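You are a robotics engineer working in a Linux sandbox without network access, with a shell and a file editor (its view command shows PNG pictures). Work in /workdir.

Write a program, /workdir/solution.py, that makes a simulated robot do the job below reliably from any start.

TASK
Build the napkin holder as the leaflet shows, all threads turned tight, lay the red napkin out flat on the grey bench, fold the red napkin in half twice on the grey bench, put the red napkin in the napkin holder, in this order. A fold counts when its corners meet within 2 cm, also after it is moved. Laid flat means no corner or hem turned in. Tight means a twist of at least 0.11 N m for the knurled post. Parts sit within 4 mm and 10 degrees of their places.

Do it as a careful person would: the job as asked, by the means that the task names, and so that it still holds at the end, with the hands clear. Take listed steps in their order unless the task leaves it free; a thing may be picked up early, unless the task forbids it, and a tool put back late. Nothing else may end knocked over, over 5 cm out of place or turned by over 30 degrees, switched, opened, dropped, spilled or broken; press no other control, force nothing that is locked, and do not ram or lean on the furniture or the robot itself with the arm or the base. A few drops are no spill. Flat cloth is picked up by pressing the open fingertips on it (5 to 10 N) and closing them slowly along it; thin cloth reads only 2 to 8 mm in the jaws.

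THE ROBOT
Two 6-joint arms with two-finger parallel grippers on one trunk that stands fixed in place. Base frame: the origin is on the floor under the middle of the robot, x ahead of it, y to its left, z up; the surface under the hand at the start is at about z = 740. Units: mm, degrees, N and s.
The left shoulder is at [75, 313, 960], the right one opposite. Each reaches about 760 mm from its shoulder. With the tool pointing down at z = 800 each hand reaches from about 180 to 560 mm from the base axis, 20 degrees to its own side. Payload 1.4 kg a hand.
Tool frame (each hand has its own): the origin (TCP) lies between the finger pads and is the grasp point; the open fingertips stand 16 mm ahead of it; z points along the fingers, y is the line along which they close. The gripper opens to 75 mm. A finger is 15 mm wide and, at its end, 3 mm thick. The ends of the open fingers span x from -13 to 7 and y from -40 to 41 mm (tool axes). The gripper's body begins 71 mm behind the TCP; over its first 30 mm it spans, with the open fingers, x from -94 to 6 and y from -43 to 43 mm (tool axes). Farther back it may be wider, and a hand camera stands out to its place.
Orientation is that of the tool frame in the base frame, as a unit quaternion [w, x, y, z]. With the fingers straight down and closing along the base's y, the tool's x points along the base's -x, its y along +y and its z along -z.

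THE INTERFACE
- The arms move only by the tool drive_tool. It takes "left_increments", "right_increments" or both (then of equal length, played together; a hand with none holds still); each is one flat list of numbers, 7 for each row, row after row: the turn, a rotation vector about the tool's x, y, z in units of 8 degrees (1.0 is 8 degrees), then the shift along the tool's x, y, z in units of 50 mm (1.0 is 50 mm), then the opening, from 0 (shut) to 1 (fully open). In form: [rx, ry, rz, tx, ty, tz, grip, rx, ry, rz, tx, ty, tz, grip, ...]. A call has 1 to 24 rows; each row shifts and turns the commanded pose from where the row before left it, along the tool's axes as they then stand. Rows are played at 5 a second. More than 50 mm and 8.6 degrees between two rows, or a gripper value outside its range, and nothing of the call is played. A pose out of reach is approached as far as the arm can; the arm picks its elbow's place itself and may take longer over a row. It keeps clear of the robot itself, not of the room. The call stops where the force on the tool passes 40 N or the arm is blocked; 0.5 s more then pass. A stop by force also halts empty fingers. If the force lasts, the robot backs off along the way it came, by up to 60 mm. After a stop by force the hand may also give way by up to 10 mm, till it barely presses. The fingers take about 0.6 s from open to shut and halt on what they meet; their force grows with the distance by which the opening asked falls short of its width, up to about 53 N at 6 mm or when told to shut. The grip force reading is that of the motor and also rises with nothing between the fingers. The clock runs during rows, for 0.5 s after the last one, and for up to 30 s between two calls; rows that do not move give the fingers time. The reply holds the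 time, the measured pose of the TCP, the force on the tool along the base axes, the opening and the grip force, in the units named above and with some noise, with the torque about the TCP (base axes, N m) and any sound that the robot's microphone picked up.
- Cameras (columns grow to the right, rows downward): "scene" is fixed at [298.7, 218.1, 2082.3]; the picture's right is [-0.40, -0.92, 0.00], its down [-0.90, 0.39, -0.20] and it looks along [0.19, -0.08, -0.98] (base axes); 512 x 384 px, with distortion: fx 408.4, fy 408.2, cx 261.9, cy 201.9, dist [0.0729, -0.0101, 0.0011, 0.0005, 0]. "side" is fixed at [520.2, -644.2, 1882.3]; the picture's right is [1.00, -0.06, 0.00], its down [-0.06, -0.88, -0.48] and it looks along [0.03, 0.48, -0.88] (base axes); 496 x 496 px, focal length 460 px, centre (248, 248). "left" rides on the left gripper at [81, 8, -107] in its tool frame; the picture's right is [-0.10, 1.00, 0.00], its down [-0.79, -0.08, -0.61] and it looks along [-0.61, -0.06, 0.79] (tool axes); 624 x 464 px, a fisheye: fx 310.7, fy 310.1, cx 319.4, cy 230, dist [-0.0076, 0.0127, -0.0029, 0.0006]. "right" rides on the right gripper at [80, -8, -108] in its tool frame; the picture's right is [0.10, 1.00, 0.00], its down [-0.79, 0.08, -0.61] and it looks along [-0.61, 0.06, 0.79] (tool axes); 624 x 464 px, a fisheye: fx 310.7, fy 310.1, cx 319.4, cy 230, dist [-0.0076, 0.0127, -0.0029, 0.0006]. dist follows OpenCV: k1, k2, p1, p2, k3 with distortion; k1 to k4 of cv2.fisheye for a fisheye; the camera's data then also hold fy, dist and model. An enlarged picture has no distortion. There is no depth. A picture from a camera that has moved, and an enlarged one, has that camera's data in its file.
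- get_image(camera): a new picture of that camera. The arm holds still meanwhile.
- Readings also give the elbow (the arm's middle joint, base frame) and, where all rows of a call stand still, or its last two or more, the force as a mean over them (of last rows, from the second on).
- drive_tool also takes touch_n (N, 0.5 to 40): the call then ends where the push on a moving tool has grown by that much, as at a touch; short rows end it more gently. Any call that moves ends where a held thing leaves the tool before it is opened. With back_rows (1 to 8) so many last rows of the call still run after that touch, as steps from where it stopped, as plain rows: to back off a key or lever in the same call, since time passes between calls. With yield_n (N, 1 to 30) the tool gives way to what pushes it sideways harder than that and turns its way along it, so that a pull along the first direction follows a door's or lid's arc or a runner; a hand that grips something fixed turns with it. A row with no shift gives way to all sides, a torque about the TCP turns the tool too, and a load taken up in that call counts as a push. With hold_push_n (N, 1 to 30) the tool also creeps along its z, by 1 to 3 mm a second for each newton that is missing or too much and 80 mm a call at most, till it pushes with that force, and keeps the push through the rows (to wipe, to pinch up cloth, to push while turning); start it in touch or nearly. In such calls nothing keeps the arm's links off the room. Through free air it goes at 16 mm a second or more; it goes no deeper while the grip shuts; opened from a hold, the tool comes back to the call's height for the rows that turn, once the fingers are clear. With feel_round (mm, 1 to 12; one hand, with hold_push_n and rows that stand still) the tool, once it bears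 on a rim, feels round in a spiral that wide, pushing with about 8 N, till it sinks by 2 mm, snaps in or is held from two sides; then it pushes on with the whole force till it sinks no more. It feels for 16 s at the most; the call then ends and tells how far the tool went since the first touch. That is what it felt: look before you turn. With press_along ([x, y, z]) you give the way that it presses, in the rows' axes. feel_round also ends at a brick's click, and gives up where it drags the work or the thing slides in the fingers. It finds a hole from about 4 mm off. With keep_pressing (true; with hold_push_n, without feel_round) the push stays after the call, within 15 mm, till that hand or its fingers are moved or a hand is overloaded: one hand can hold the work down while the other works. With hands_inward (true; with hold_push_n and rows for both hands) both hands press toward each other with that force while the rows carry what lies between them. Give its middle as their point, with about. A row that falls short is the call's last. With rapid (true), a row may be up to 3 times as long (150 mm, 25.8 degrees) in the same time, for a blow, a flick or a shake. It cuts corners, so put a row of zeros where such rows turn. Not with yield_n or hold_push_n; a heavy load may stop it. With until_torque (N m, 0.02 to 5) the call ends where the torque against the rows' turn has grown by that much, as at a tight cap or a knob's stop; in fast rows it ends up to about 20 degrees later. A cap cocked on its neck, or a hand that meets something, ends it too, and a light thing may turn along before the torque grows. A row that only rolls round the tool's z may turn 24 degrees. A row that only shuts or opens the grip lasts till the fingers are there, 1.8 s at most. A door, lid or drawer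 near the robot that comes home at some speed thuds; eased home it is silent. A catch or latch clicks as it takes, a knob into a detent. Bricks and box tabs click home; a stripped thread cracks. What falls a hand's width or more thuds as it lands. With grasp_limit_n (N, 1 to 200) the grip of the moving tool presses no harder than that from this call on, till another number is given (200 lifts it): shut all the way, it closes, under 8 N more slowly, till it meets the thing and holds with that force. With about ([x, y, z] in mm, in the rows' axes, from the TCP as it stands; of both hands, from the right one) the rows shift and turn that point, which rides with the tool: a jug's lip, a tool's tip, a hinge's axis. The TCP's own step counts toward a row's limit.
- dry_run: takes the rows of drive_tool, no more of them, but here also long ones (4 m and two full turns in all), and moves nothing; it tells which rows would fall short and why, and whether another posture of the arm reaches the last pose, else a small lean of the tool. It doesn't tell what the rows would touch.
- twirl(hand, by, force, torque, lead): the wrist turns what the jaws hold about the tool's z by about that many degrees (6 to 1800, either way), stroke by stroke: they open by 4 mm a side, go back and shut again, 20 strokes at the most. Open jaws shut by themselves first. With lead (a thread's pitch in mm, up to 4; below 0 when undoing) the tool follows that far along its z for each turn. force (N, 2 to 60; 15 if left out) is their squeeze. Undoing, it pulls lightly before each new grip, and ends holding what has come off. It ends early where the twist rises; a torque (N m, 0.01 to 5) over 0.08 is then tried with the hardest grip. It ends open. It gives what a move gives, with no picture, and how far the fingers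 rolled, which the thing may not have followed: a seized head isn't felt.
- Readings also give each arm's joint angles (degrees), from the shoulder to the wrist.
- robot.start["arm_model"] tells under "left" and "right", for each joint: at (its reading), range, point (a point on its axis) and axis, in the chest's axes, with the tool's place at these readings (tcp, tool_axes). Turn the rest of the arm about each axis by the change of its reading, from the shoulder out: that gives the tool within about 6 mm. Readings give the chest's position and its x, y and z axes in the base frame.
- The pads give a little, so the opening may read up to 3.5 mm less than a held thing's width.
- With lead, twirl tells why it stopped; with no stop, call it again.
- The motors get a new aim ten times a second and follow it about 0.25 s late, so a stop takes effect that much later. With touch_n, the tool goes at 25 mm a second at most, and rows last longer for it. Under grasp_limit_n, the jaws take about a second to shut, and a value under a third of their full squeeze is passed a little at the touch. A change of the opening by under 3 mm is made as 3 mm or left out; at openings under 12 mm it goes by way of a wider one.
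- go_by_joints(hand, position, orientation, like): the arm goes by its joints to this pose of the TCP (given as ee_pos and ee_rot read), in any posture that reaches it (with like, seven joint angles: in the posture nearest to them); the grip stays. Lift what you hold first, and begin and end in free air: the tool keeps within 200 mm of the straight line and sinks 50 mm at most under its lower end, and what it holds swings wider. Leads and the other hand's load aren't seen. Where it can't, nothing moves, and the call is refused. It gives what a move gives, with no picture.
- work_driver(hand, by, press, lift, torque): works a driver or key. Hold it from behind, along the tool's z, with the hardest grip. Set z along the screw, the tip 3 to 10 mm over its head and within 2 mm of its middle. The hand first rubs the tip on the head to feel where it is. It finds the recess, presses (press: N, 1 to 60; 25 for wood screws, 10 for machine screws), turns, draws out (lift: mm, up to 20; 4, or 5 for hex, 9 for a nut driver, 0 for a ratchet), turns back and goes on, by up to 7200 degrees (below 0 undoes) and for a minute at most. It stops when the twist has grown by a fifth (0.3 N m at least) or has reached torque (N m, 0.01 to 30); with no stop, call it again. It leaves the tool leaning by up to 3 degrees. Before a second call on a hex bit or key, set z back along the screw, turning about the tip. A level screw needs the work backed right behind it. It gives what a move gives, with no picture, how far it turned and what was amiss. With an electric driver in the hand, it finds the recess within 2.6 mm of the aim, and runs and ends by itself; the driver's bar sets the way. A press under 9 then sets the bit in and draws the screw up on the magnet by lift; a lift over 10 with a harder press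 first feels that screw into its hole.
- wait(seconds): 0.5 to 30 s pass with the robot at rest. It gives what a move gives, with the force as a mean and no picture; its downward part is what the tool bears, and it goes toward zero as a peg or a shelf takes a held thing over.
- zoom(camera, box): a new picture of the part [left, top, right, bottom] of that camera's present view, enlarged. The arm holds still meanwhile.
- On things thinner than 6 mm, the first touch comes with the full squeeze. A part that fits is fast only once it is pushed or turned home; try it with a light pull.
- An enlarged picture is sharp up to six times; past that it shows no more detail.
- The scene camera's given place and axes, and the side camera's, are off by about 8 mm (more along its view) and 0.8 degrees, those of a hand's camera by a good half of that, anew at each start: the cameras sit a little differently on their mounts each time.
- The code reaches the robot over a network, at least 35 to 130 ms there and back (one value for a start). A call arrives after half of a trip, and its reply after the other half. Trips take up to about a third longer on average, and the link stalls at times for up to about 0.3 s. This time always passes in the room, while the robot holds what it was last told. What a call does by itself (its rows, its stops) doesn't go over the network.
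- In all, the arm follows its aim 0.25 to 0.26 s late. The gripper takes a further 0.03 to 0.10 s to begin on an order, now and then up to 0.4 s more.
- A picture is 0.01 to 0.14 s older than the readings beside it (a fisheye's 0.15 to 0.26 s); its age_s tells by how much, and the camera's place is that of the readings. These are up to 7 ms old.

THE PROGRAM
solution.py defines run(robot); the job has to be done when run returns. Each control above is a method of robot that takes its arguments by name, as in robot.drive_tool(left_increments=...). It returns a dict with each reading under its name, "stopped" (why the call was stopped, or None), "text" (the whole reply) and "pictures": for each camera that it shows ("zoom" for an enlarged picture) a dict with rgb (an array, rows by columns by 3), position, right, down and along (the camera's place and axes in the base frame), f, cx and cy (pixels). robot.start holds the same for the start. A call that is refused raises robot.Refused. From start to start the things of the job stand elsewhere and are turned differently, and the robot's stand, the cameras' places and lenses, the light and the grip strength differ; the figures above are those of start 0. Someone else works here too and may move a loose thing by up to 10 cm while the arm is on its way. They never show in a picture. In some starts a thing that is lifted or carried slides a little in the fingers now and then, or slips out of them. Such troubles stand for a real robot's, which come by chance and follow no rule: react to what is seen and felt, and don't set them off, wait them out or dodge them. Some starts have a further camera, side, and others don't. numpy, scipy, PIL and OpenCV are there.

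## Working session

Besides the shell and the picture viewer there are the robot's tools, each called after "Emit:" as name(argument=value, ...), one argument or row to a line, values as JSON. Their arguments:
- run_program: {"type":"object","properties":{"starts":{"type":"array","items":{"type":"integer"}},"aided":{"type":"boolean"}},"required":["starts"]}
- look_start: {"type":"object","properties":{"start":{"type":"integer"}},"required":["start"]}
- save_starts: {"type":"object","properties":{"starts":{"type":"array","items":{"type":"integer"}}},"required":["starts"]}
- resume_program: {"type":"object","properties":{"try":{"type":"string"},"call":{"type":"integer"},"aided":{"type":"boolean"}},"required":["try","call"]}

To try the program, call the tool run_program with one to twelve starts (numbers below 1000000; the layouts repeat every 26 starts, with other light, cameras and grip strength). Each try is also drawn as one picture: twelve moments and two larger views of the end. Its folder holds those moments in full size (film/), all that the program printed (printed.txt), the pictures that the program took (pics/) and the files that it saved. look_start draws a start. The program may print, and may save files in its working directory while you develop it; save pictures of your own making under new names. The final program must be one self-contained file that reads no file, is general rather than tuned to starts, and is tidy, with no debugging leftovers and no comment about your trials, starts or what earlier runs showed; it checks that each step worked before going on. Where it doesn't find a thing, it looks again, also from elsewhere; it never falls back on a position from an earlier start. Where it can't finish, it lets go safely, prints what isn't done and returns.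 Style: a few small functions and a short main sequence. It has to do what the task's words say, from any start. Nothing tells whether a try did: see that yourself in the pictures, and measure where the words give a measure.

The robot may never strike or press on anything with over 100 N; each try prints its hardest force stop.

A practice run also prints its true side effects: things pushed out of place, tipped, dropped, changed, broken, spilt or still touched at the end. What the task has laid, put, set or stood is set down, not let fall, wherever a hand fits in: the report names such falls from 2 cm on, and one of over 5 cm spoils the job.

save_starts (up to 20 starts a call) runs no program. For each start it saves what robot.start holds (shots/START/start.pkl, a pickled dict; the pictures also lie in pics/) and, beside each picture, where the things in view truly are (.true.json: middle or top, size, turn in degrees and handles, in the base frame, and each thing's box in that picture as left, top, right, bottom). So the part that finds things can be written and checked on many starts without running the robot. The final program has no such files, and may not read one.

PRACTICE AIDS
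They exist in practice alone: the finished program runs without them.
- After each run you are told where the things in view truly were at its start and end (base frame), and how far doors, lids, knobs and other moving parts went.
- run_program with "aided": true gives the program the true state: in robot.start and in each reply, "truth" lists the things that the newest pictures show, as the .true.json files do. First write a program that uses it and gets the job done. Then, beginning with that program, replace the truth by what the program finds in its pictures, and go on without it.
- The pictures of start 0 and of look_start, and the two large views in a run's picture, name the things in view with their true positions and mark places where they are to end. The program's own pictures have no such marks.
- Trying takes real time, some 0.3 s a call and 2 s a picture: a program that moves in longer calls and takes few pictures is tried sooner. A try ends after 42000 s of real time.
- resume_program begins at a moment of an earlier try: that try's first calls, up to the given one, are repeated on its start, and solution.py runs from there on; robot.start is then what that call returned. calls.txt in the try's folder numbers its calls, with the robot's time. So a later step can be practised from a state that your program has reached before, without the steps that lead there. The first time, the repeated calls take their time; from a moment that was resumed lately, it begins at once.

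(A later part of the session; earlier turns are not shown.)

Emit:
resume_program(
  try="074_start3",
  call=109,
  aided=true,
)

```text
start 3: the program ran to its end; ended at 256 s after 62 calls; force stops 0; side effects: none; picture: runs/089_start3/film.png
truly, at the start (base frame, mm): napkin holder middle [508.0, -368.0, 752.0], turned 42.0 degrees; name plate middle [340.0, 391.0, 769.0], turned -103.0 degrees; wire rail middle [527.0, 383.0, 778.0], turned -103.0 degrees; knurled post middle [647.0, 407.0, 751.0], turned 43.0 degrees; wire rail middle [510.0, 315.0, 778.0], turned -103.0 degrees; knurled post middle [386.0, 378.0, 760.0], turned -58.0 degrees; red napkin middle [506.0, -6.0, 759.0], its own corners [[539.0, 16.0, 741.0], [593.0, -76.0, 742.0], [491.0, -103.0, 741.0], [377.0, 105.0, 741.0]], 24% lying open; grey bench top [648.0, -20.0, 740.0], turned -90.0 degrees; napkin holder top [508.0, -368.0, 752.0], turned 42.0 degrees; rail board middle [465.0, 361.0, 755.0], turned -103.0 degrees
truly, at the end (base frame, mm): napkin holder middle [508.0, -368.0, 752.0], turned 42.0 degrees; name plate middle [340.0, 391.0, 769.0], turned -103.0 degrees; wire rail middle [527.0, 383.0, 778.0], turned -103.0 degrees; knurled post middle [647.0, 407.0, 751.0], turned 43.0 degrees; wire rail middle [510.0, 315.0, 778.0], turned -103.0 degrees; knurled post middle [386.0, 378.0, 760.0], turned -58.0 degrees; red napkin middle [393.0, -15.0, 746.0], its own corners [[489.0, -99.0, 742.0], [465.0, -80.0, 741.0], [433.0, -119.0, 741.0], [460.0, -115.0, 742.0]], 26% lying open; grey bench top [648.0, -20.0, 740.0], turned -90.0 degrees; napkin holder top [508.0, -368.0, 752.0], turned 42.0 degrees; rail board middle [465.0, 361.0, 755.0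], turned -103.0 degrees
   z0 6 [[162, -20, -4], [-146, -30, -7], [-151, -31, -7], [154, -25, 1]] [163. 149. 154. 156.] [3.1, 3.4] 141 16
   z1 39 [[160, -21, -37], [-135, -36, -40], [-140, -37, -40], [148, -29, -32]] [165. 145. 150. 154.] [3.1, 3.1] 135 5
   z2 104 [[118, -6, -103], [-63, -41, -105], [-70, -43, -104], [106, -15, -105]] [157. 129. 132. 150.] [3.1, 3.1] 137 5
   z3 221 [[19, 4, -179], [8, -7, -158], [-22, -15, -159], [30, -7, -158]] [180. 158. 161. 161.] [3.1, 3.1] 139 14
   z4 228 [[25, -10, -177], [-2, -17, -154], [-33, -19, -155], [39, -10, -153]] [179. 155. 160. 158.] [3.1, 3.1] 138 2
   z5 226 [[25, -6, -177], [1, -15, -155], [-27, -19, -157], [39, -8, -153]] [179. 156. 161. 159.] [3.1, 3.1] 140 5
   z6 197 [[20, -11, -178], [2, -21, -155], [-33, -25, -155], [34, -13, -155]] [180. 157. 160. 159.] [3.1, 3.1] 137 1
   z7 181 [[27, -12, -178], [7, -21, -156], [-19, -27, -158], [41, -12, -154]] [180. 157. 161. 160.] [3.1, 3.1] 138 0
   z8 162 [[40, -23, -163], [19, -23, -154], [-10, -39, -154], [45, -24, -150]] [170. 157. 160. 159.] [3.1, 3.1] 136 -1
   z9 93 [[111, -25, -92], [66, -17, -94], [24, -38, -94], [110, 15, -74]] [147. 116. 104. 134.] [3.1, 3.1] 135 -1
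   z10 44 [[150, -24, -44], [118, 1, -43], [65, -41, -45], [140, 1, -10]] [158. 125.  89. 140.] [3.1, 3.1] 137 1
   z11 17 [[166, -28, -17], [137, 0, -18], [98, -42, -18], [146, -37, -18]] [169. 138. 108. 152.] [3.1, 3.1] 134 -1
   z12 15 [[173, -26, -15], [143, -8, -16], [112, -48, -16], [152, -38, -16]] [176. 144. 123. 157.] [3.4, 3.4] 130 -5
f2 59 [192. 206.] [[167, -100, 0], [143, -81, -1], [111, -120, -1], [138, -116, 0]]
```

```bash
cd /workdir && rm a.png; ./py - <<'E'
import cv2,numpy as np
r='runs/089_start3/'
ims=[cv2.imread(r+f'z{k}.png')[0:300,130:510] for k in (1,2,3,4,6,7,9,12)]
cv2.imwrite('a.png',np.vstack([np.hstack(ims[:4]),np.hstack(ims[4:])]))
E
```

```text
(no output)
```

View /workdir/a.png

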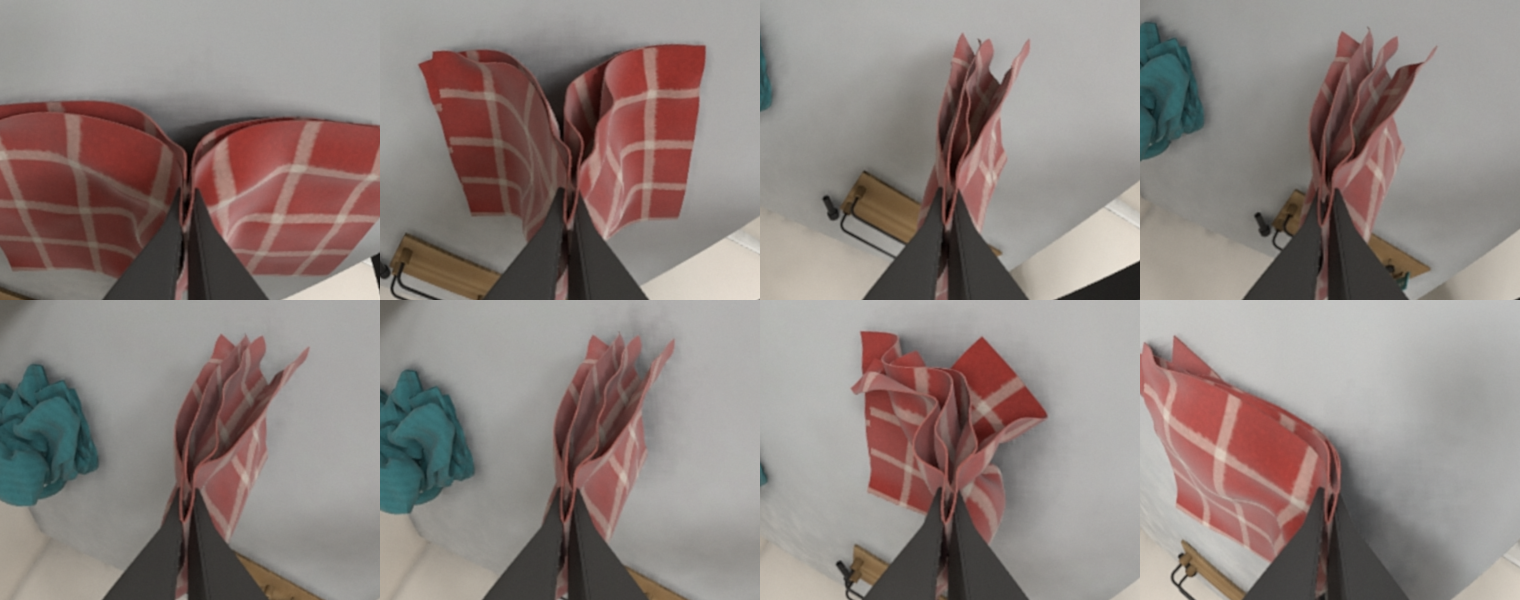

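```bash
cd /workdir
grep -h "laid\|hang\|down \[" runs/064_start3/log.txt | head -5; ./py - <<'E'
from vc import *
ims=[]
for r,n in (('064_start3','f1'),('074_start3','t')):
    v=kept(r,n); print(np.array(v.truth[0]['own_corners']))
    ims.append(cv2.resize(v.rgb,(640,int(640*v.rgb.shape[0]/v.rgb.shape[1]))))
H=max(i.shape[0] for i in ims)
save('/workdir/a.png',np.hstack([np.pad(i,[(0,H-i.shape[0]),(0,0),(0,0)]) for i in ims]))
E
```

```text
   hang [[233, 192, 32], [256, -180, 30], [259, -189, 32], [257, 183, 34]]
   down [[166, 192, 2], [172, -181, -1], [175, -187, -1], [170, 186, 7]]
   laid [[166, 192, 2], [172, -181, -1], [174, -187, -1], [170, 186, 7]]
   hang [[202, -7, -1], [274, -6, 2], [265, 100, 34], [234, 86, 29]]
   down [[154, -26, -2], [219, -5, 3], [173, 82, -1], [167, 77, -1]]
[[ 488.  233.  744.]
 [ 494. -140.  741.]
 [ 496. -146.  741.]
 [ 492.  227.  749.]]
[[ 647.   35.  745.]
 [ 315. -134.  741.]
 [ 310. -138.  741.]
 [ 644.   28.  749.]]
```

View /workdir/a.png

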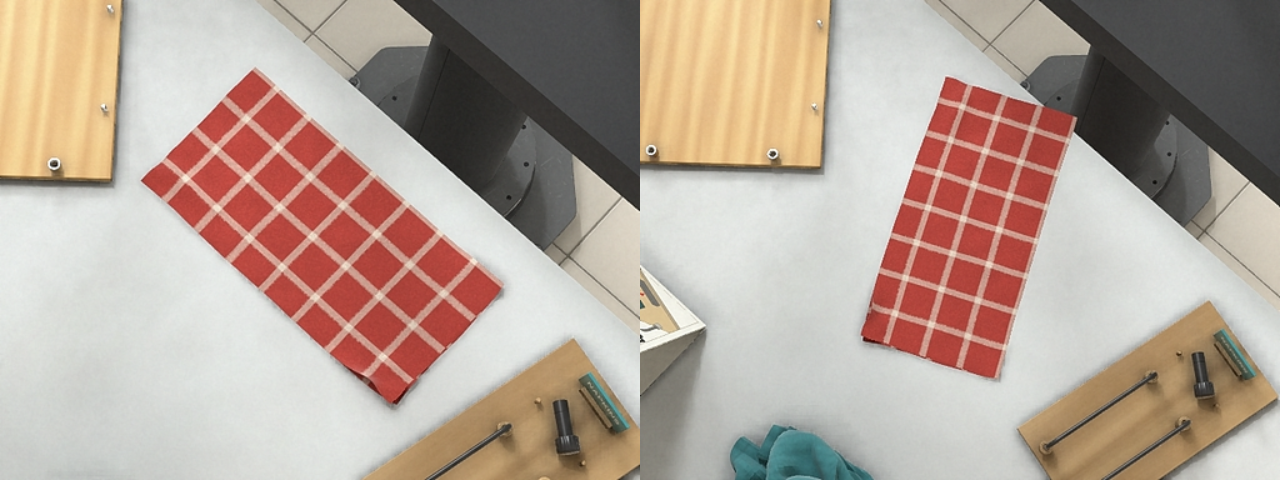

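```bash
cd /workdir && ./py - <<'E'
from vc import *
import glob,pickle
for f in sorted(glob.glob('/workdir/runs/06[234]_start*/*.pk')+glob.glob('/workdir/runs/059_start*/*.pk')):
    r,n=f.split('/')[-2:]
    if '_' in n: continue
    d=pickle.load(open(f,'rb')); t=d.get('truth')
    if t and (t[0]['lies_open']>0.95 or n.startswith('f1')):
        c=np.array(t[0]['own_corners']); print(r,n,t[0]['lies_open'],c[:,2]-741,norm(c-np.roll(c,1,0)).round(), c[:,0])
E
```

```text
059_start0 r5.pk 0.96 [0. 8. 1. 0.] [360. 357. 359. 369.] [620. 618. 260. 260.]
059_start3 r2.pk 0.98 [0. 0. 0. 8.] [350. 374. 373. 373.] [295. 273. 646. 645.]
059_start5 r4.pk 0.96 [10.  2.  0.  0.] [359. 364. 367. 372.] [320. 314. 681. 679.]
062_start11 f1.pk 0.5 [0. 0. 1. 1.] [ 12. 375.  25. 370.] [507. 508. 484. 507.]
062_start11 r6.pk 0.96 [0. 8. 0. 0.] [357. 370. 366. 366.] [323. 337. 702. 680.]
063_start11 r2.pk 0.97 [0. 0. 0. 0.] [371. 364. 376. 366.] [662. 298. 306. 672.]
063_start24 f1.pk 0.49 [0. 0. 6. 0.] [376.  25. 368.  14.] [510. 491. 483. 492.]
063_start24 r8.pk 0.96 [0. 0. 3. 7.] [372. 358. 362. 357.] [266. 624. 624. 267.]
064_start3 f1.pk 0.5 [3. 0. 0. 8.] [  9. 373.   6. 373.] [488. 494. 496. 492.]
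064_start3 r0.pk 0.98 [0. 0. 0. 8.] [350. 374. 373. 373.] [295. 273. 646. 645.]
```

```bash
cd /workdir && for r in 062 063; do for d in runs/${r}_start*; do echo "$(basename $d) $(tail -1 $d/log.txt | cut -c1-200)"; done; done; cat dev/pick.py dev/lands.py
```

```text
062_start0 0.23 r2 0.49 r2 0.5 r2 [the right hand cannot ] 0.25 r1 0.38 r2 0.39 r2 0.57 r2 0.68
062_start11 0.27 r2 0.63 r2 0.75 N2 0.8 N2 0.82 N2 0.68 r2 0.96 FLAT f1 [12, 25] [190. 383.] t [13, 24] [203. 378.] f2 [35, 48, 59, 116, 132, 151] [214. 229.]
062_start19 EXC Mishap('no free way for the right hand to [ 200. -470.  980.]') ['find_napkin:2072', 'park:801', 'travel:775', 'route:768']
062_start2 0.24 r2 0.83 N2 0.86 N2 0.89 r2 0.83 N2 0.76 r2 0.85 N2 0.7
062_start24 0.22 r2 0.5 r2 0.57 N2 0.73 r2 0.88 N2 0.74 r2 0.91 N2 0.77
062_start5 EXC Mishap('the napkin is not in sight') ['look:2554', 'find_napkin:2074', '__init__:2028', 'require:31']
062_start6 0.24 r2 0.51 r2 0.46 r2 0.81 N2 0.78 N2 0.59 r2 0.49 r2 0.4
062_start9 0.3 r2 0.57 r2 0.73 r2 0.75 r2 0.77 N2 0.78 N2 0.66 r2 0.85
063_start0 0.23 r 0.72 r 0.81 r 0.84 r 0.84 N0 0.86 r 0.86 N1 0.86 r 0.7
063_start11 0.27 r 0.83 N3 0.97 FLAT N0 0.89 r 0.91 N1 0.89 r 0.93 N2 0.9 N3 0.87
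063_start13 0.28 r 0.8 N1 0.9 N2 0.91 N3 0.87 r [a pinch did not take] 0.88 N0 0.85 r 0.75 N1 0.95
063_start16 0.32 r 0.42 r 0.76 r 0.77 r 0.77 r 0.82 r 0.87 r 0.73 N0 0.84
063_start19 EXC Mishap('no free way for the right hand to [ 200. -470.  980.]') ['find_napkin:2073', 'park:802', 'travel:776', 'route:767']
063_start2 0.24 r 0.77 r 0.81 N2 0.9 N3 0.86 r 0.93 N0 0.91 N1 0.87 N2 0.85
063_start21 0.3 r 0.8 N1 0.94 r 0.89 r 0.87 r 0.86 r 0.87 r 0.85 r 0.84
063_start24 0.22 r 0.52 r 0.76 N0 0.9 N1 0.9 r 0.88 N2 0.84 r 0.63 N3 0.96 FLAT f1 [14, 25] [189. 388.] t [15, 26] [189. 385.] f2 [14, 25, 25, 25, 31, 40] [194. 199.]
063_start3 0.24 r 0.84 r 0.74 N3 0.87 r [a pinch did not take] 0.87 r 0.34 r 0.32 r 0.43 r 0.57
063_start5 0.26 r 0.79 r 0.83 N1 0.9 r 0.72 r 0.82 r 0.82 r 0.76 r 0.81
063_start6 0.24 r 0.35 r 0.39 r* 0.29 r 0.43 r 0.53 N2 0.85 r 0.9 r 0.83
063_start9 0.3 r 0.63 r 0.78 N1 0.85 r 0.71 r 0.73 r 0.71 r 0.85 N2 0.92
# pick.py RUN cols size start/name[:label] ...  -> a.png (name@ = plan view)
import sys,os
from vc import *
run,cols,size=sys.argv[1],int(sys.argv[2]),int(sys.argv[3])
tiles=[]
for it in sys.argv[4:]:
    it,_,lab=it.partition(':'); s,n=it.split('/'); r=f'{run}_start{s}'; tile=np.zeros((size,size,3),np.uint8)
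    if os.path.exists(f'/workdir/runs/{r}/{n.rstrip("@")}.png'):
        if n.endswith('@'):
            c=cl(r,n[:-1]); im=drawcloth(c,c.tc,1,28); n+=' %.2f'%c.open
        else: im=np.array(Image.open(f'/workdir/runs/{r}/{n}.png').convert('RGB'))
        k=size/max(*im.shape[:2],430*('@' in n)); im=cv2.resize(im,None,fx=k,fy=k,interpolation=cv2.INTER_AREA)[:size,:size]; tile[:im.shape[0],:im.shape[1]]=im
        cv2.putText(tile,f'{s} {n} {lab}',(2,size-5),0,.45,(255,255,0),1)
    tiles.append(tile)
while len(tiles)%cols: tiles.append(np.zeros((size,size,3),np.uint8))
save('/workdir/a.png',np.vstack([np.hstack(tiles[i:i+cols]) for i in range(0,len(tiles),cols)]))
# lands.py RUN... : lower corners before each rapid pull, and how they landed
from vc import *
import glob,re
rows=[]
for run in sys.argv[1:]:
  for d in sorted(glob.glob(f'/workdir/runs/{run}_start*')):
    r=d.split('/')[-1]; C=calls(r); log=open(d+'/log.txt').read()
    cks=[(int(n),k) for k,n in re.findall(r'checkpoint (\w+): call (\d+)',log)]
    def tc(n):
        t=[t for t in C[n][2].get('truth',[]) if t['name']=='red napkin']
        return np.array(t[0]['own_corners']) if t else None
    for n,(name,a,rep) in enumerate(C):
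        if a.get('rapid') and 'left_increments' in a and 'right_increments' in a:
            nxt=[k for m,k in cks if m>n]
            if not nxt or nxt[0][0]!='r' or tc(n-1) is None: continue
            b=C[n-1][2]; H=np.array([b['left_ee_pos'],b['right_ee_pos']]); E=np.array([rep['left_ee_pos'],rep['right_ee_pos']])
            way=np.sign((E-H)[:,0].mean()); T=tc(n-1); low=np.argsort(T[:,2])[:2]
            if T[low,2].max()>830: continue
            c=cl(r,nxt[0]); 
            for i in low:
                dep=c.read(c.depth,c.tc[i:i+1,:2])[0]
                h=H[np.argmin(abs(H[:,1]-T[i,1]))]
                # tuck = how far the true corner lies from the outline's nearest sharp tip
                tip=min(c.tips,key=lambda t:norm(t.place-c.tc[i,:2]))
                rows.append((r,nxt[0],int(way),len(a['left_increments'])//7,T[i,2]-740,(T[i,0]-H[:,0].mean())*way,abs(T[i,1]-H[:,1].mean()),norm(tip.place-c.tc[i,:2])))
import pickle; pickle.dump(rows,open('/tmp/lands.pkl','wb'))
for way in (1,-1):
    R=np.array([r[3:] for r in rows if r[2]==way]); print('way',way,len(R),'rows',np.bincount(R[:,0].astype(int)))
    for lo,hi in ((-9,2),(2,6),(6,12),(12,20),(20,35),(35,55),(55,99)):
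        m=(R[:,1]>lo)&(R[:,1]<=hi)
        if m.any(): print(f'  z {lo}..{hi}: n {m.sum()} clean {(R[m,4]<9).mean():.2f} tucks',np.sort(R[m,4]).round().astype(int)[::max(1,m.sum()//14)], 'fwd',np.percentile(R[m,2],[10,50,90]).round())
```

```bash
cd /workdir && ./py - <<'E'
from built import *
room=built(9); h=room.rig.left; h.offsets*=0; h.base*=0
for z in (352,320):
  for x in (200,230,260,300,340):
    out=[]
    for lean in (-20,-10,0,10,20,30):
        best=-99
        for out_lean in (0,10,-10,20,-20):
          for yaw in (90,-90):
            t=flat_pose(x,170,180,CLOTH_Z+z)@turn(Y,-lean)@turn(X,out_lean)@turn(Z,yaw)@DOWN@pose(-FINGERTIPS)
            best=max(best,min(h.slack(t),trunk_gap(h,t,hand_balls(0))))
        out.append(round(best))
    print(z,x,out)
E
./py dev/lands.py 063
```

```text
352 200 [5, -2, -9, -16, -24, -31]
352 230 [7, -1, -9, -18, -26, -33]
352 260 [9, 0, -9, -19, -27, -34]
352 300 [11, 0, -9, -19, -29, -37]
352 340 [13, 1, -10, -21, -33, -45]
320 200 [11, 5, -2, -9, -16, -23]
320 230 [13, 6, -2, -10, -18, -25]
320 260 [15, 7, -2, -11, -19, -26]
320 300 [18, 8, -2, -11, -20, -29]
320 340 [20, 9, -2, -13, -24, -34]
way 1 94 rows [ 0  0  0 94]
  z -9..2: n 41 clean 0.41 tucks [ 1  1  2  2  3  4  5  5  7 14 15 15 16 18 25 29 31 34 35 38 91] fwd [-19.   5.  23.]
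  z 2..6: n 8 clean 0.38 tucks [ 2  2  5 16 17 19 21 28] fwd [ 4. 13. 35.]
  z 6..12: n 16 clean 0.50 tucks [ 1  3  4  4  5  6  7  8 14 15 16 17 32 37 40 64] fwd [-6. 13. 37.]
  z 12..20: n 6 clean 0.33 tucks [ 3  3  9 28 29 31] fwd [-1. 16. 47.]
  z 20..35: n 6 clean 0.67 tucks [ 0  3  3  7 24 30] fwd [ 2. 17. 23.]
  z 35..55: n 10 clean 0.60 tucks [ 1  2  3  3  4  5 14 19 23 77] fwd [-38.  -1.  32.]
  z 55..99: n 7 clean 0.86 tucks [ 1  2  3  3  4  5 14] fwd [-103.    3.   14.]
way -1 56 rows [ 0  0  0 54  2]
  z -9..2: n 4 clean 1.00 tucks [0 2 4 7] fwd [-36. -28. -20.]
  z 2..6: n 5 clean 1.00 tucks [1 2 2 3 3] fwd [-41. -36. -29.]
  z 6..12: n 9 clean 1.00 tucks [1 2 2 2 5 5 5 7 7] fwd [-38. -25. -16.]
  z 12..20: n 11 clean 0.82 tucks [ 2  2  2  2  5  6  6  7  9 10 12] fwd [-50. -26. -14.]
  z 20..35: n 11 clean 1.00 tucks [0 2 3 4 4 4 4 5 5 7 8] fwd [-46. -34. -23.]
  z 35..55: n 12 clean 0.92 tucks [ 0  1  2  2  2  3  3  3  4  5  9 13] fwd [-45. -27. -15.]
  z 55..99: n 4 clean 1.00 tucks [1 2 5 5] fwd [-74. -27. -18.]
```

```bash
cd /workdir && tail -22 runs/063_start19/log.txt | cut -c1-170; cat dev/util.py | head -70; sed -n '/^def heap_blocks/,/^def find_clutter/p' src/e_parts.py
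```

```text
0.26 r
Traceback (most recent call last):
  File "solution.py", line 2517, in run
    try: f(_Log(robot))
         ~^^^^^^^^^^^^^
  File "solution.py", line 2609, in run
    c = look(room, f'r{k}'); story.append(f'{c.open}'); tag[0] = f'r{k}'
  File "solution.py", line 2564, in look
    c = find_napkin(room); z = room.rig.last_zoom
  File "solution.py", line 2073, in find_napkin
    park(room, *room.rig.hands)
    ~~~~^^^^^^^^^^^^^^^^^^^^^^^
  File "solution.py", line 802, in park
    travel(room, hand, park_pose(room, hand))
    ~~~~~~^^^^^^^^^^^^^^^^^^^^^^^^^^^^^^^^^^^
  File "solution.py", line 776, in travel
    path = route(room, hand, goal, margin)
  File "solution.py", line 767, in route
    raise Mishap(f"no free way for the {hand.name} hand to {at(goal).round()}")
<run_path>.Mishap: no free way for the right hand to [ 200. -470.  980.]

EXC Mishap('no free way for the right hand to [ 200. -470.  980.]') ['find_napkin:2073', 'park:802', 'travel:776', 'route:767']
import json,pickle,sys
sys.path.insert(0,'/workdir/dev')
from lib import *
from PIL import Image
from mont import mont
np.set_printoptions(precision=2,suppress=True,linewidth=170)
def loadpic(path):
    d=json.load(open(path.replace('.png','.json'))); d['rgb']=np.array(Image.open(path).convert('RGB')); return View(d)
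def calls(run):
    f=open(f'/workdir/runs/{run}/calls.pkl','rb'); out=[]
    while True:
        try: out.append(pickle.load(f))
        except EOFError: return out
def save(p,rgb): Image.fromarray(rgb).save(p)
def shot(i): return pickle.load(open(f'/workdir/shots/{i}/start.pkl','rb'))
def truth(i): return json.load(open(f'/workdir/shots/{i}/pics/000_scene.true.json'))['things']
def readpose(r,h):
    w,x,y,z=r[h+'_ee_rot']; return pose(r[h+'_ee_pos'],Rotation.from_quat([x,y,z,w]).as_matrix())
def draw(sights,scale=1,crop=False):
    v=sights[0].view; im=cv2.resize(v.rgb,None,fx=scale,fy=scale,interpolation=cv2.INTER_CUBIC); U=[]
    for s in sights:
        p=s.contour(4.0)[0]; U.append(v.pixels(p))
        for u in v.pixels(p): cv2.circle(im,tuple(int(a*16) for a in (u+.5)*scale-.5),12,(255,0,255),-1,cv2.LINE_AA,4)
        if hasattr(s,'rays'):
            ok=np.abs(s.misses())<2.5*s.noise
            for u,o in zip(v.pixels(s.rays),ok): cv2.circle(im,tuple(int(a*16) for a in (u+.5)*scale-.5),12,(0,255,0) if o else (255,0,0),-1,cv2.LINE_AA,4)
    if crop and len(np.concatenate(U)):
        U=np.concatenate(U)*scale; a=np.maximum(U.min(0)-25,0).astype(int); b=(U.max(0)+25).astype(int); im=im[a[1]:b[1],a[0]:b[0]]
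    return im
def handviews(run):
    """(hand, view, last reading) for each hand picture"""
    out=[];last=None
    for n,a,r in calls(run):
        if 'left_ee_pos' in r: last=r
        if n=='get_image' and a['camera'] in('left','right'): out.append((a['camera'],View(r['pictures'][a['camera']]),last))
    return out
def sildist(solids,T,rays):
    d=[(rays@s.placed(T).outline()[2].T).max(1) for s in solids if s.look]
    return np.min(d,0)
def refine_shape(P,sigma,groups,iters=3):
    """groups: list of (unknowns,[(sight,shapefn)]); joint GN with Schur complement"""
    P0=P.copy();P=P.copy()
    for it in range(iters):
        A=np.diag(1/sigma**2);b=(P-P0)/sigma**2;keep=[];allr=[]
        for us,ss in groups:
            def f(P): return np.concatenate([sildist(fn(P),s.relation(),s.rays)*s.view.focal[0]/s.noise for s,fn in ss])
            r=f(P);allr.append(r);w=1/(1+(r/2)**2)**2
            Jp=np.array([(f(P+0.02*e)-r)/0.02 for e in np.eye(len(P))]);Ju=[]
            for u in us:
                for k in range(6):
                    u.step[k]+=.005;Ju.append((f(P)-r)/.005);u.step[k]-=.005
            Ju=np.array(Ju);st=np.concatenate([u.step for u in us])
            C=np.linalg.inv((Ju*w)@Ju.T+np.eye(len(st)));B=(Jp*w)@Ju.T;g=(Ju*w)@r+st
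            A+=(Jp*w)@Jp.T-B@C@B.T;b+=(Jp*w)@r-B@C@g;keep.append((us,C,B,g))
        dP=-np.linalg.solve(A,b);P+=dP
        for us,C,B,g in keep:
            for u,d in zip(us,(-C@(g+B.T@dP)).reshape(-1,6)): u.step+=d
        print('med',np.median(np.abs(np.concatenate(allr))),P)
    return P
def kept(run,name):
    v=object.__new__(View); v.__dict__=pickle.load(open(f'/workdir/runs/{run}/{name}.pk','rb')); v.tones={}; return v
def loadck(run,n):
    import lib
    class U(pickle.Unpickler):
        def persistent_load(s,i): return None if i=='robot' else getattr(lib,i[2:])
    return U(open(f'/workdir/runs/{run}/ck_{n}.pkl','rb')).load()[:2]
def drawcloth(c,extra=(),scale=1.0,pad=40):
    im=c.plan.rgb.copy(); P=lambda p: tuple(int(round(v)) for v in c.plan.cells(p)[::-1])
    for p in c.outline[::3]: im[P(p)[::-1]]=(255,255,0)
    for t in c.tips():
def heap_blocks(plan, mask, height):
    """Boxes round the large patches of a mask."""
    mask = cv2.morphologyEx(cv2.morphologyEx(np.uint8(mask), cv2.MORPH_CLOSE, disc(16 / plan.cell)), cv2.MORPH_OPEN, disc(20 / plan.cell))
    blocks = []
    for contour in cv2.findContours(mask, cv2.RETR_EXTERNAL, cv2.CHAIN_APPROX_SIMPLE)[0]:
        if cv2.contourArea(contour) * plan.cell ** 2 > 6000:
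            middle, size, angle = cv2.minAreaRect(np.float32(plan.place(contour[:, 0, ::-1])))
            blocks.append(Block(flat_pose(*middle, angle), (*(np.array(size) / 2 - 25), height - 30), 30))
    return blocks


def find_clutter(room):
```

```bash
cd /workdir && ls && wc -l src/*.py
```

```text
a.png
build.py
cache
ck.txt
dev
old
pics
py
runs
shots
solution.py
src
start0
tests
   235 src/a_geometry.py
   165 src/a_vision.py
    65 src/a_zshapes.py
   191 src/b_robot.py
   180 src/c_plan.py
   205 src/d_survey.py
   326 src/e_parts.py
   634 src/f_assemble.py
   122 src/g_cloth.py
   270 src/h_handling.py
   128 src/i_napkin.py
  2521 total
```

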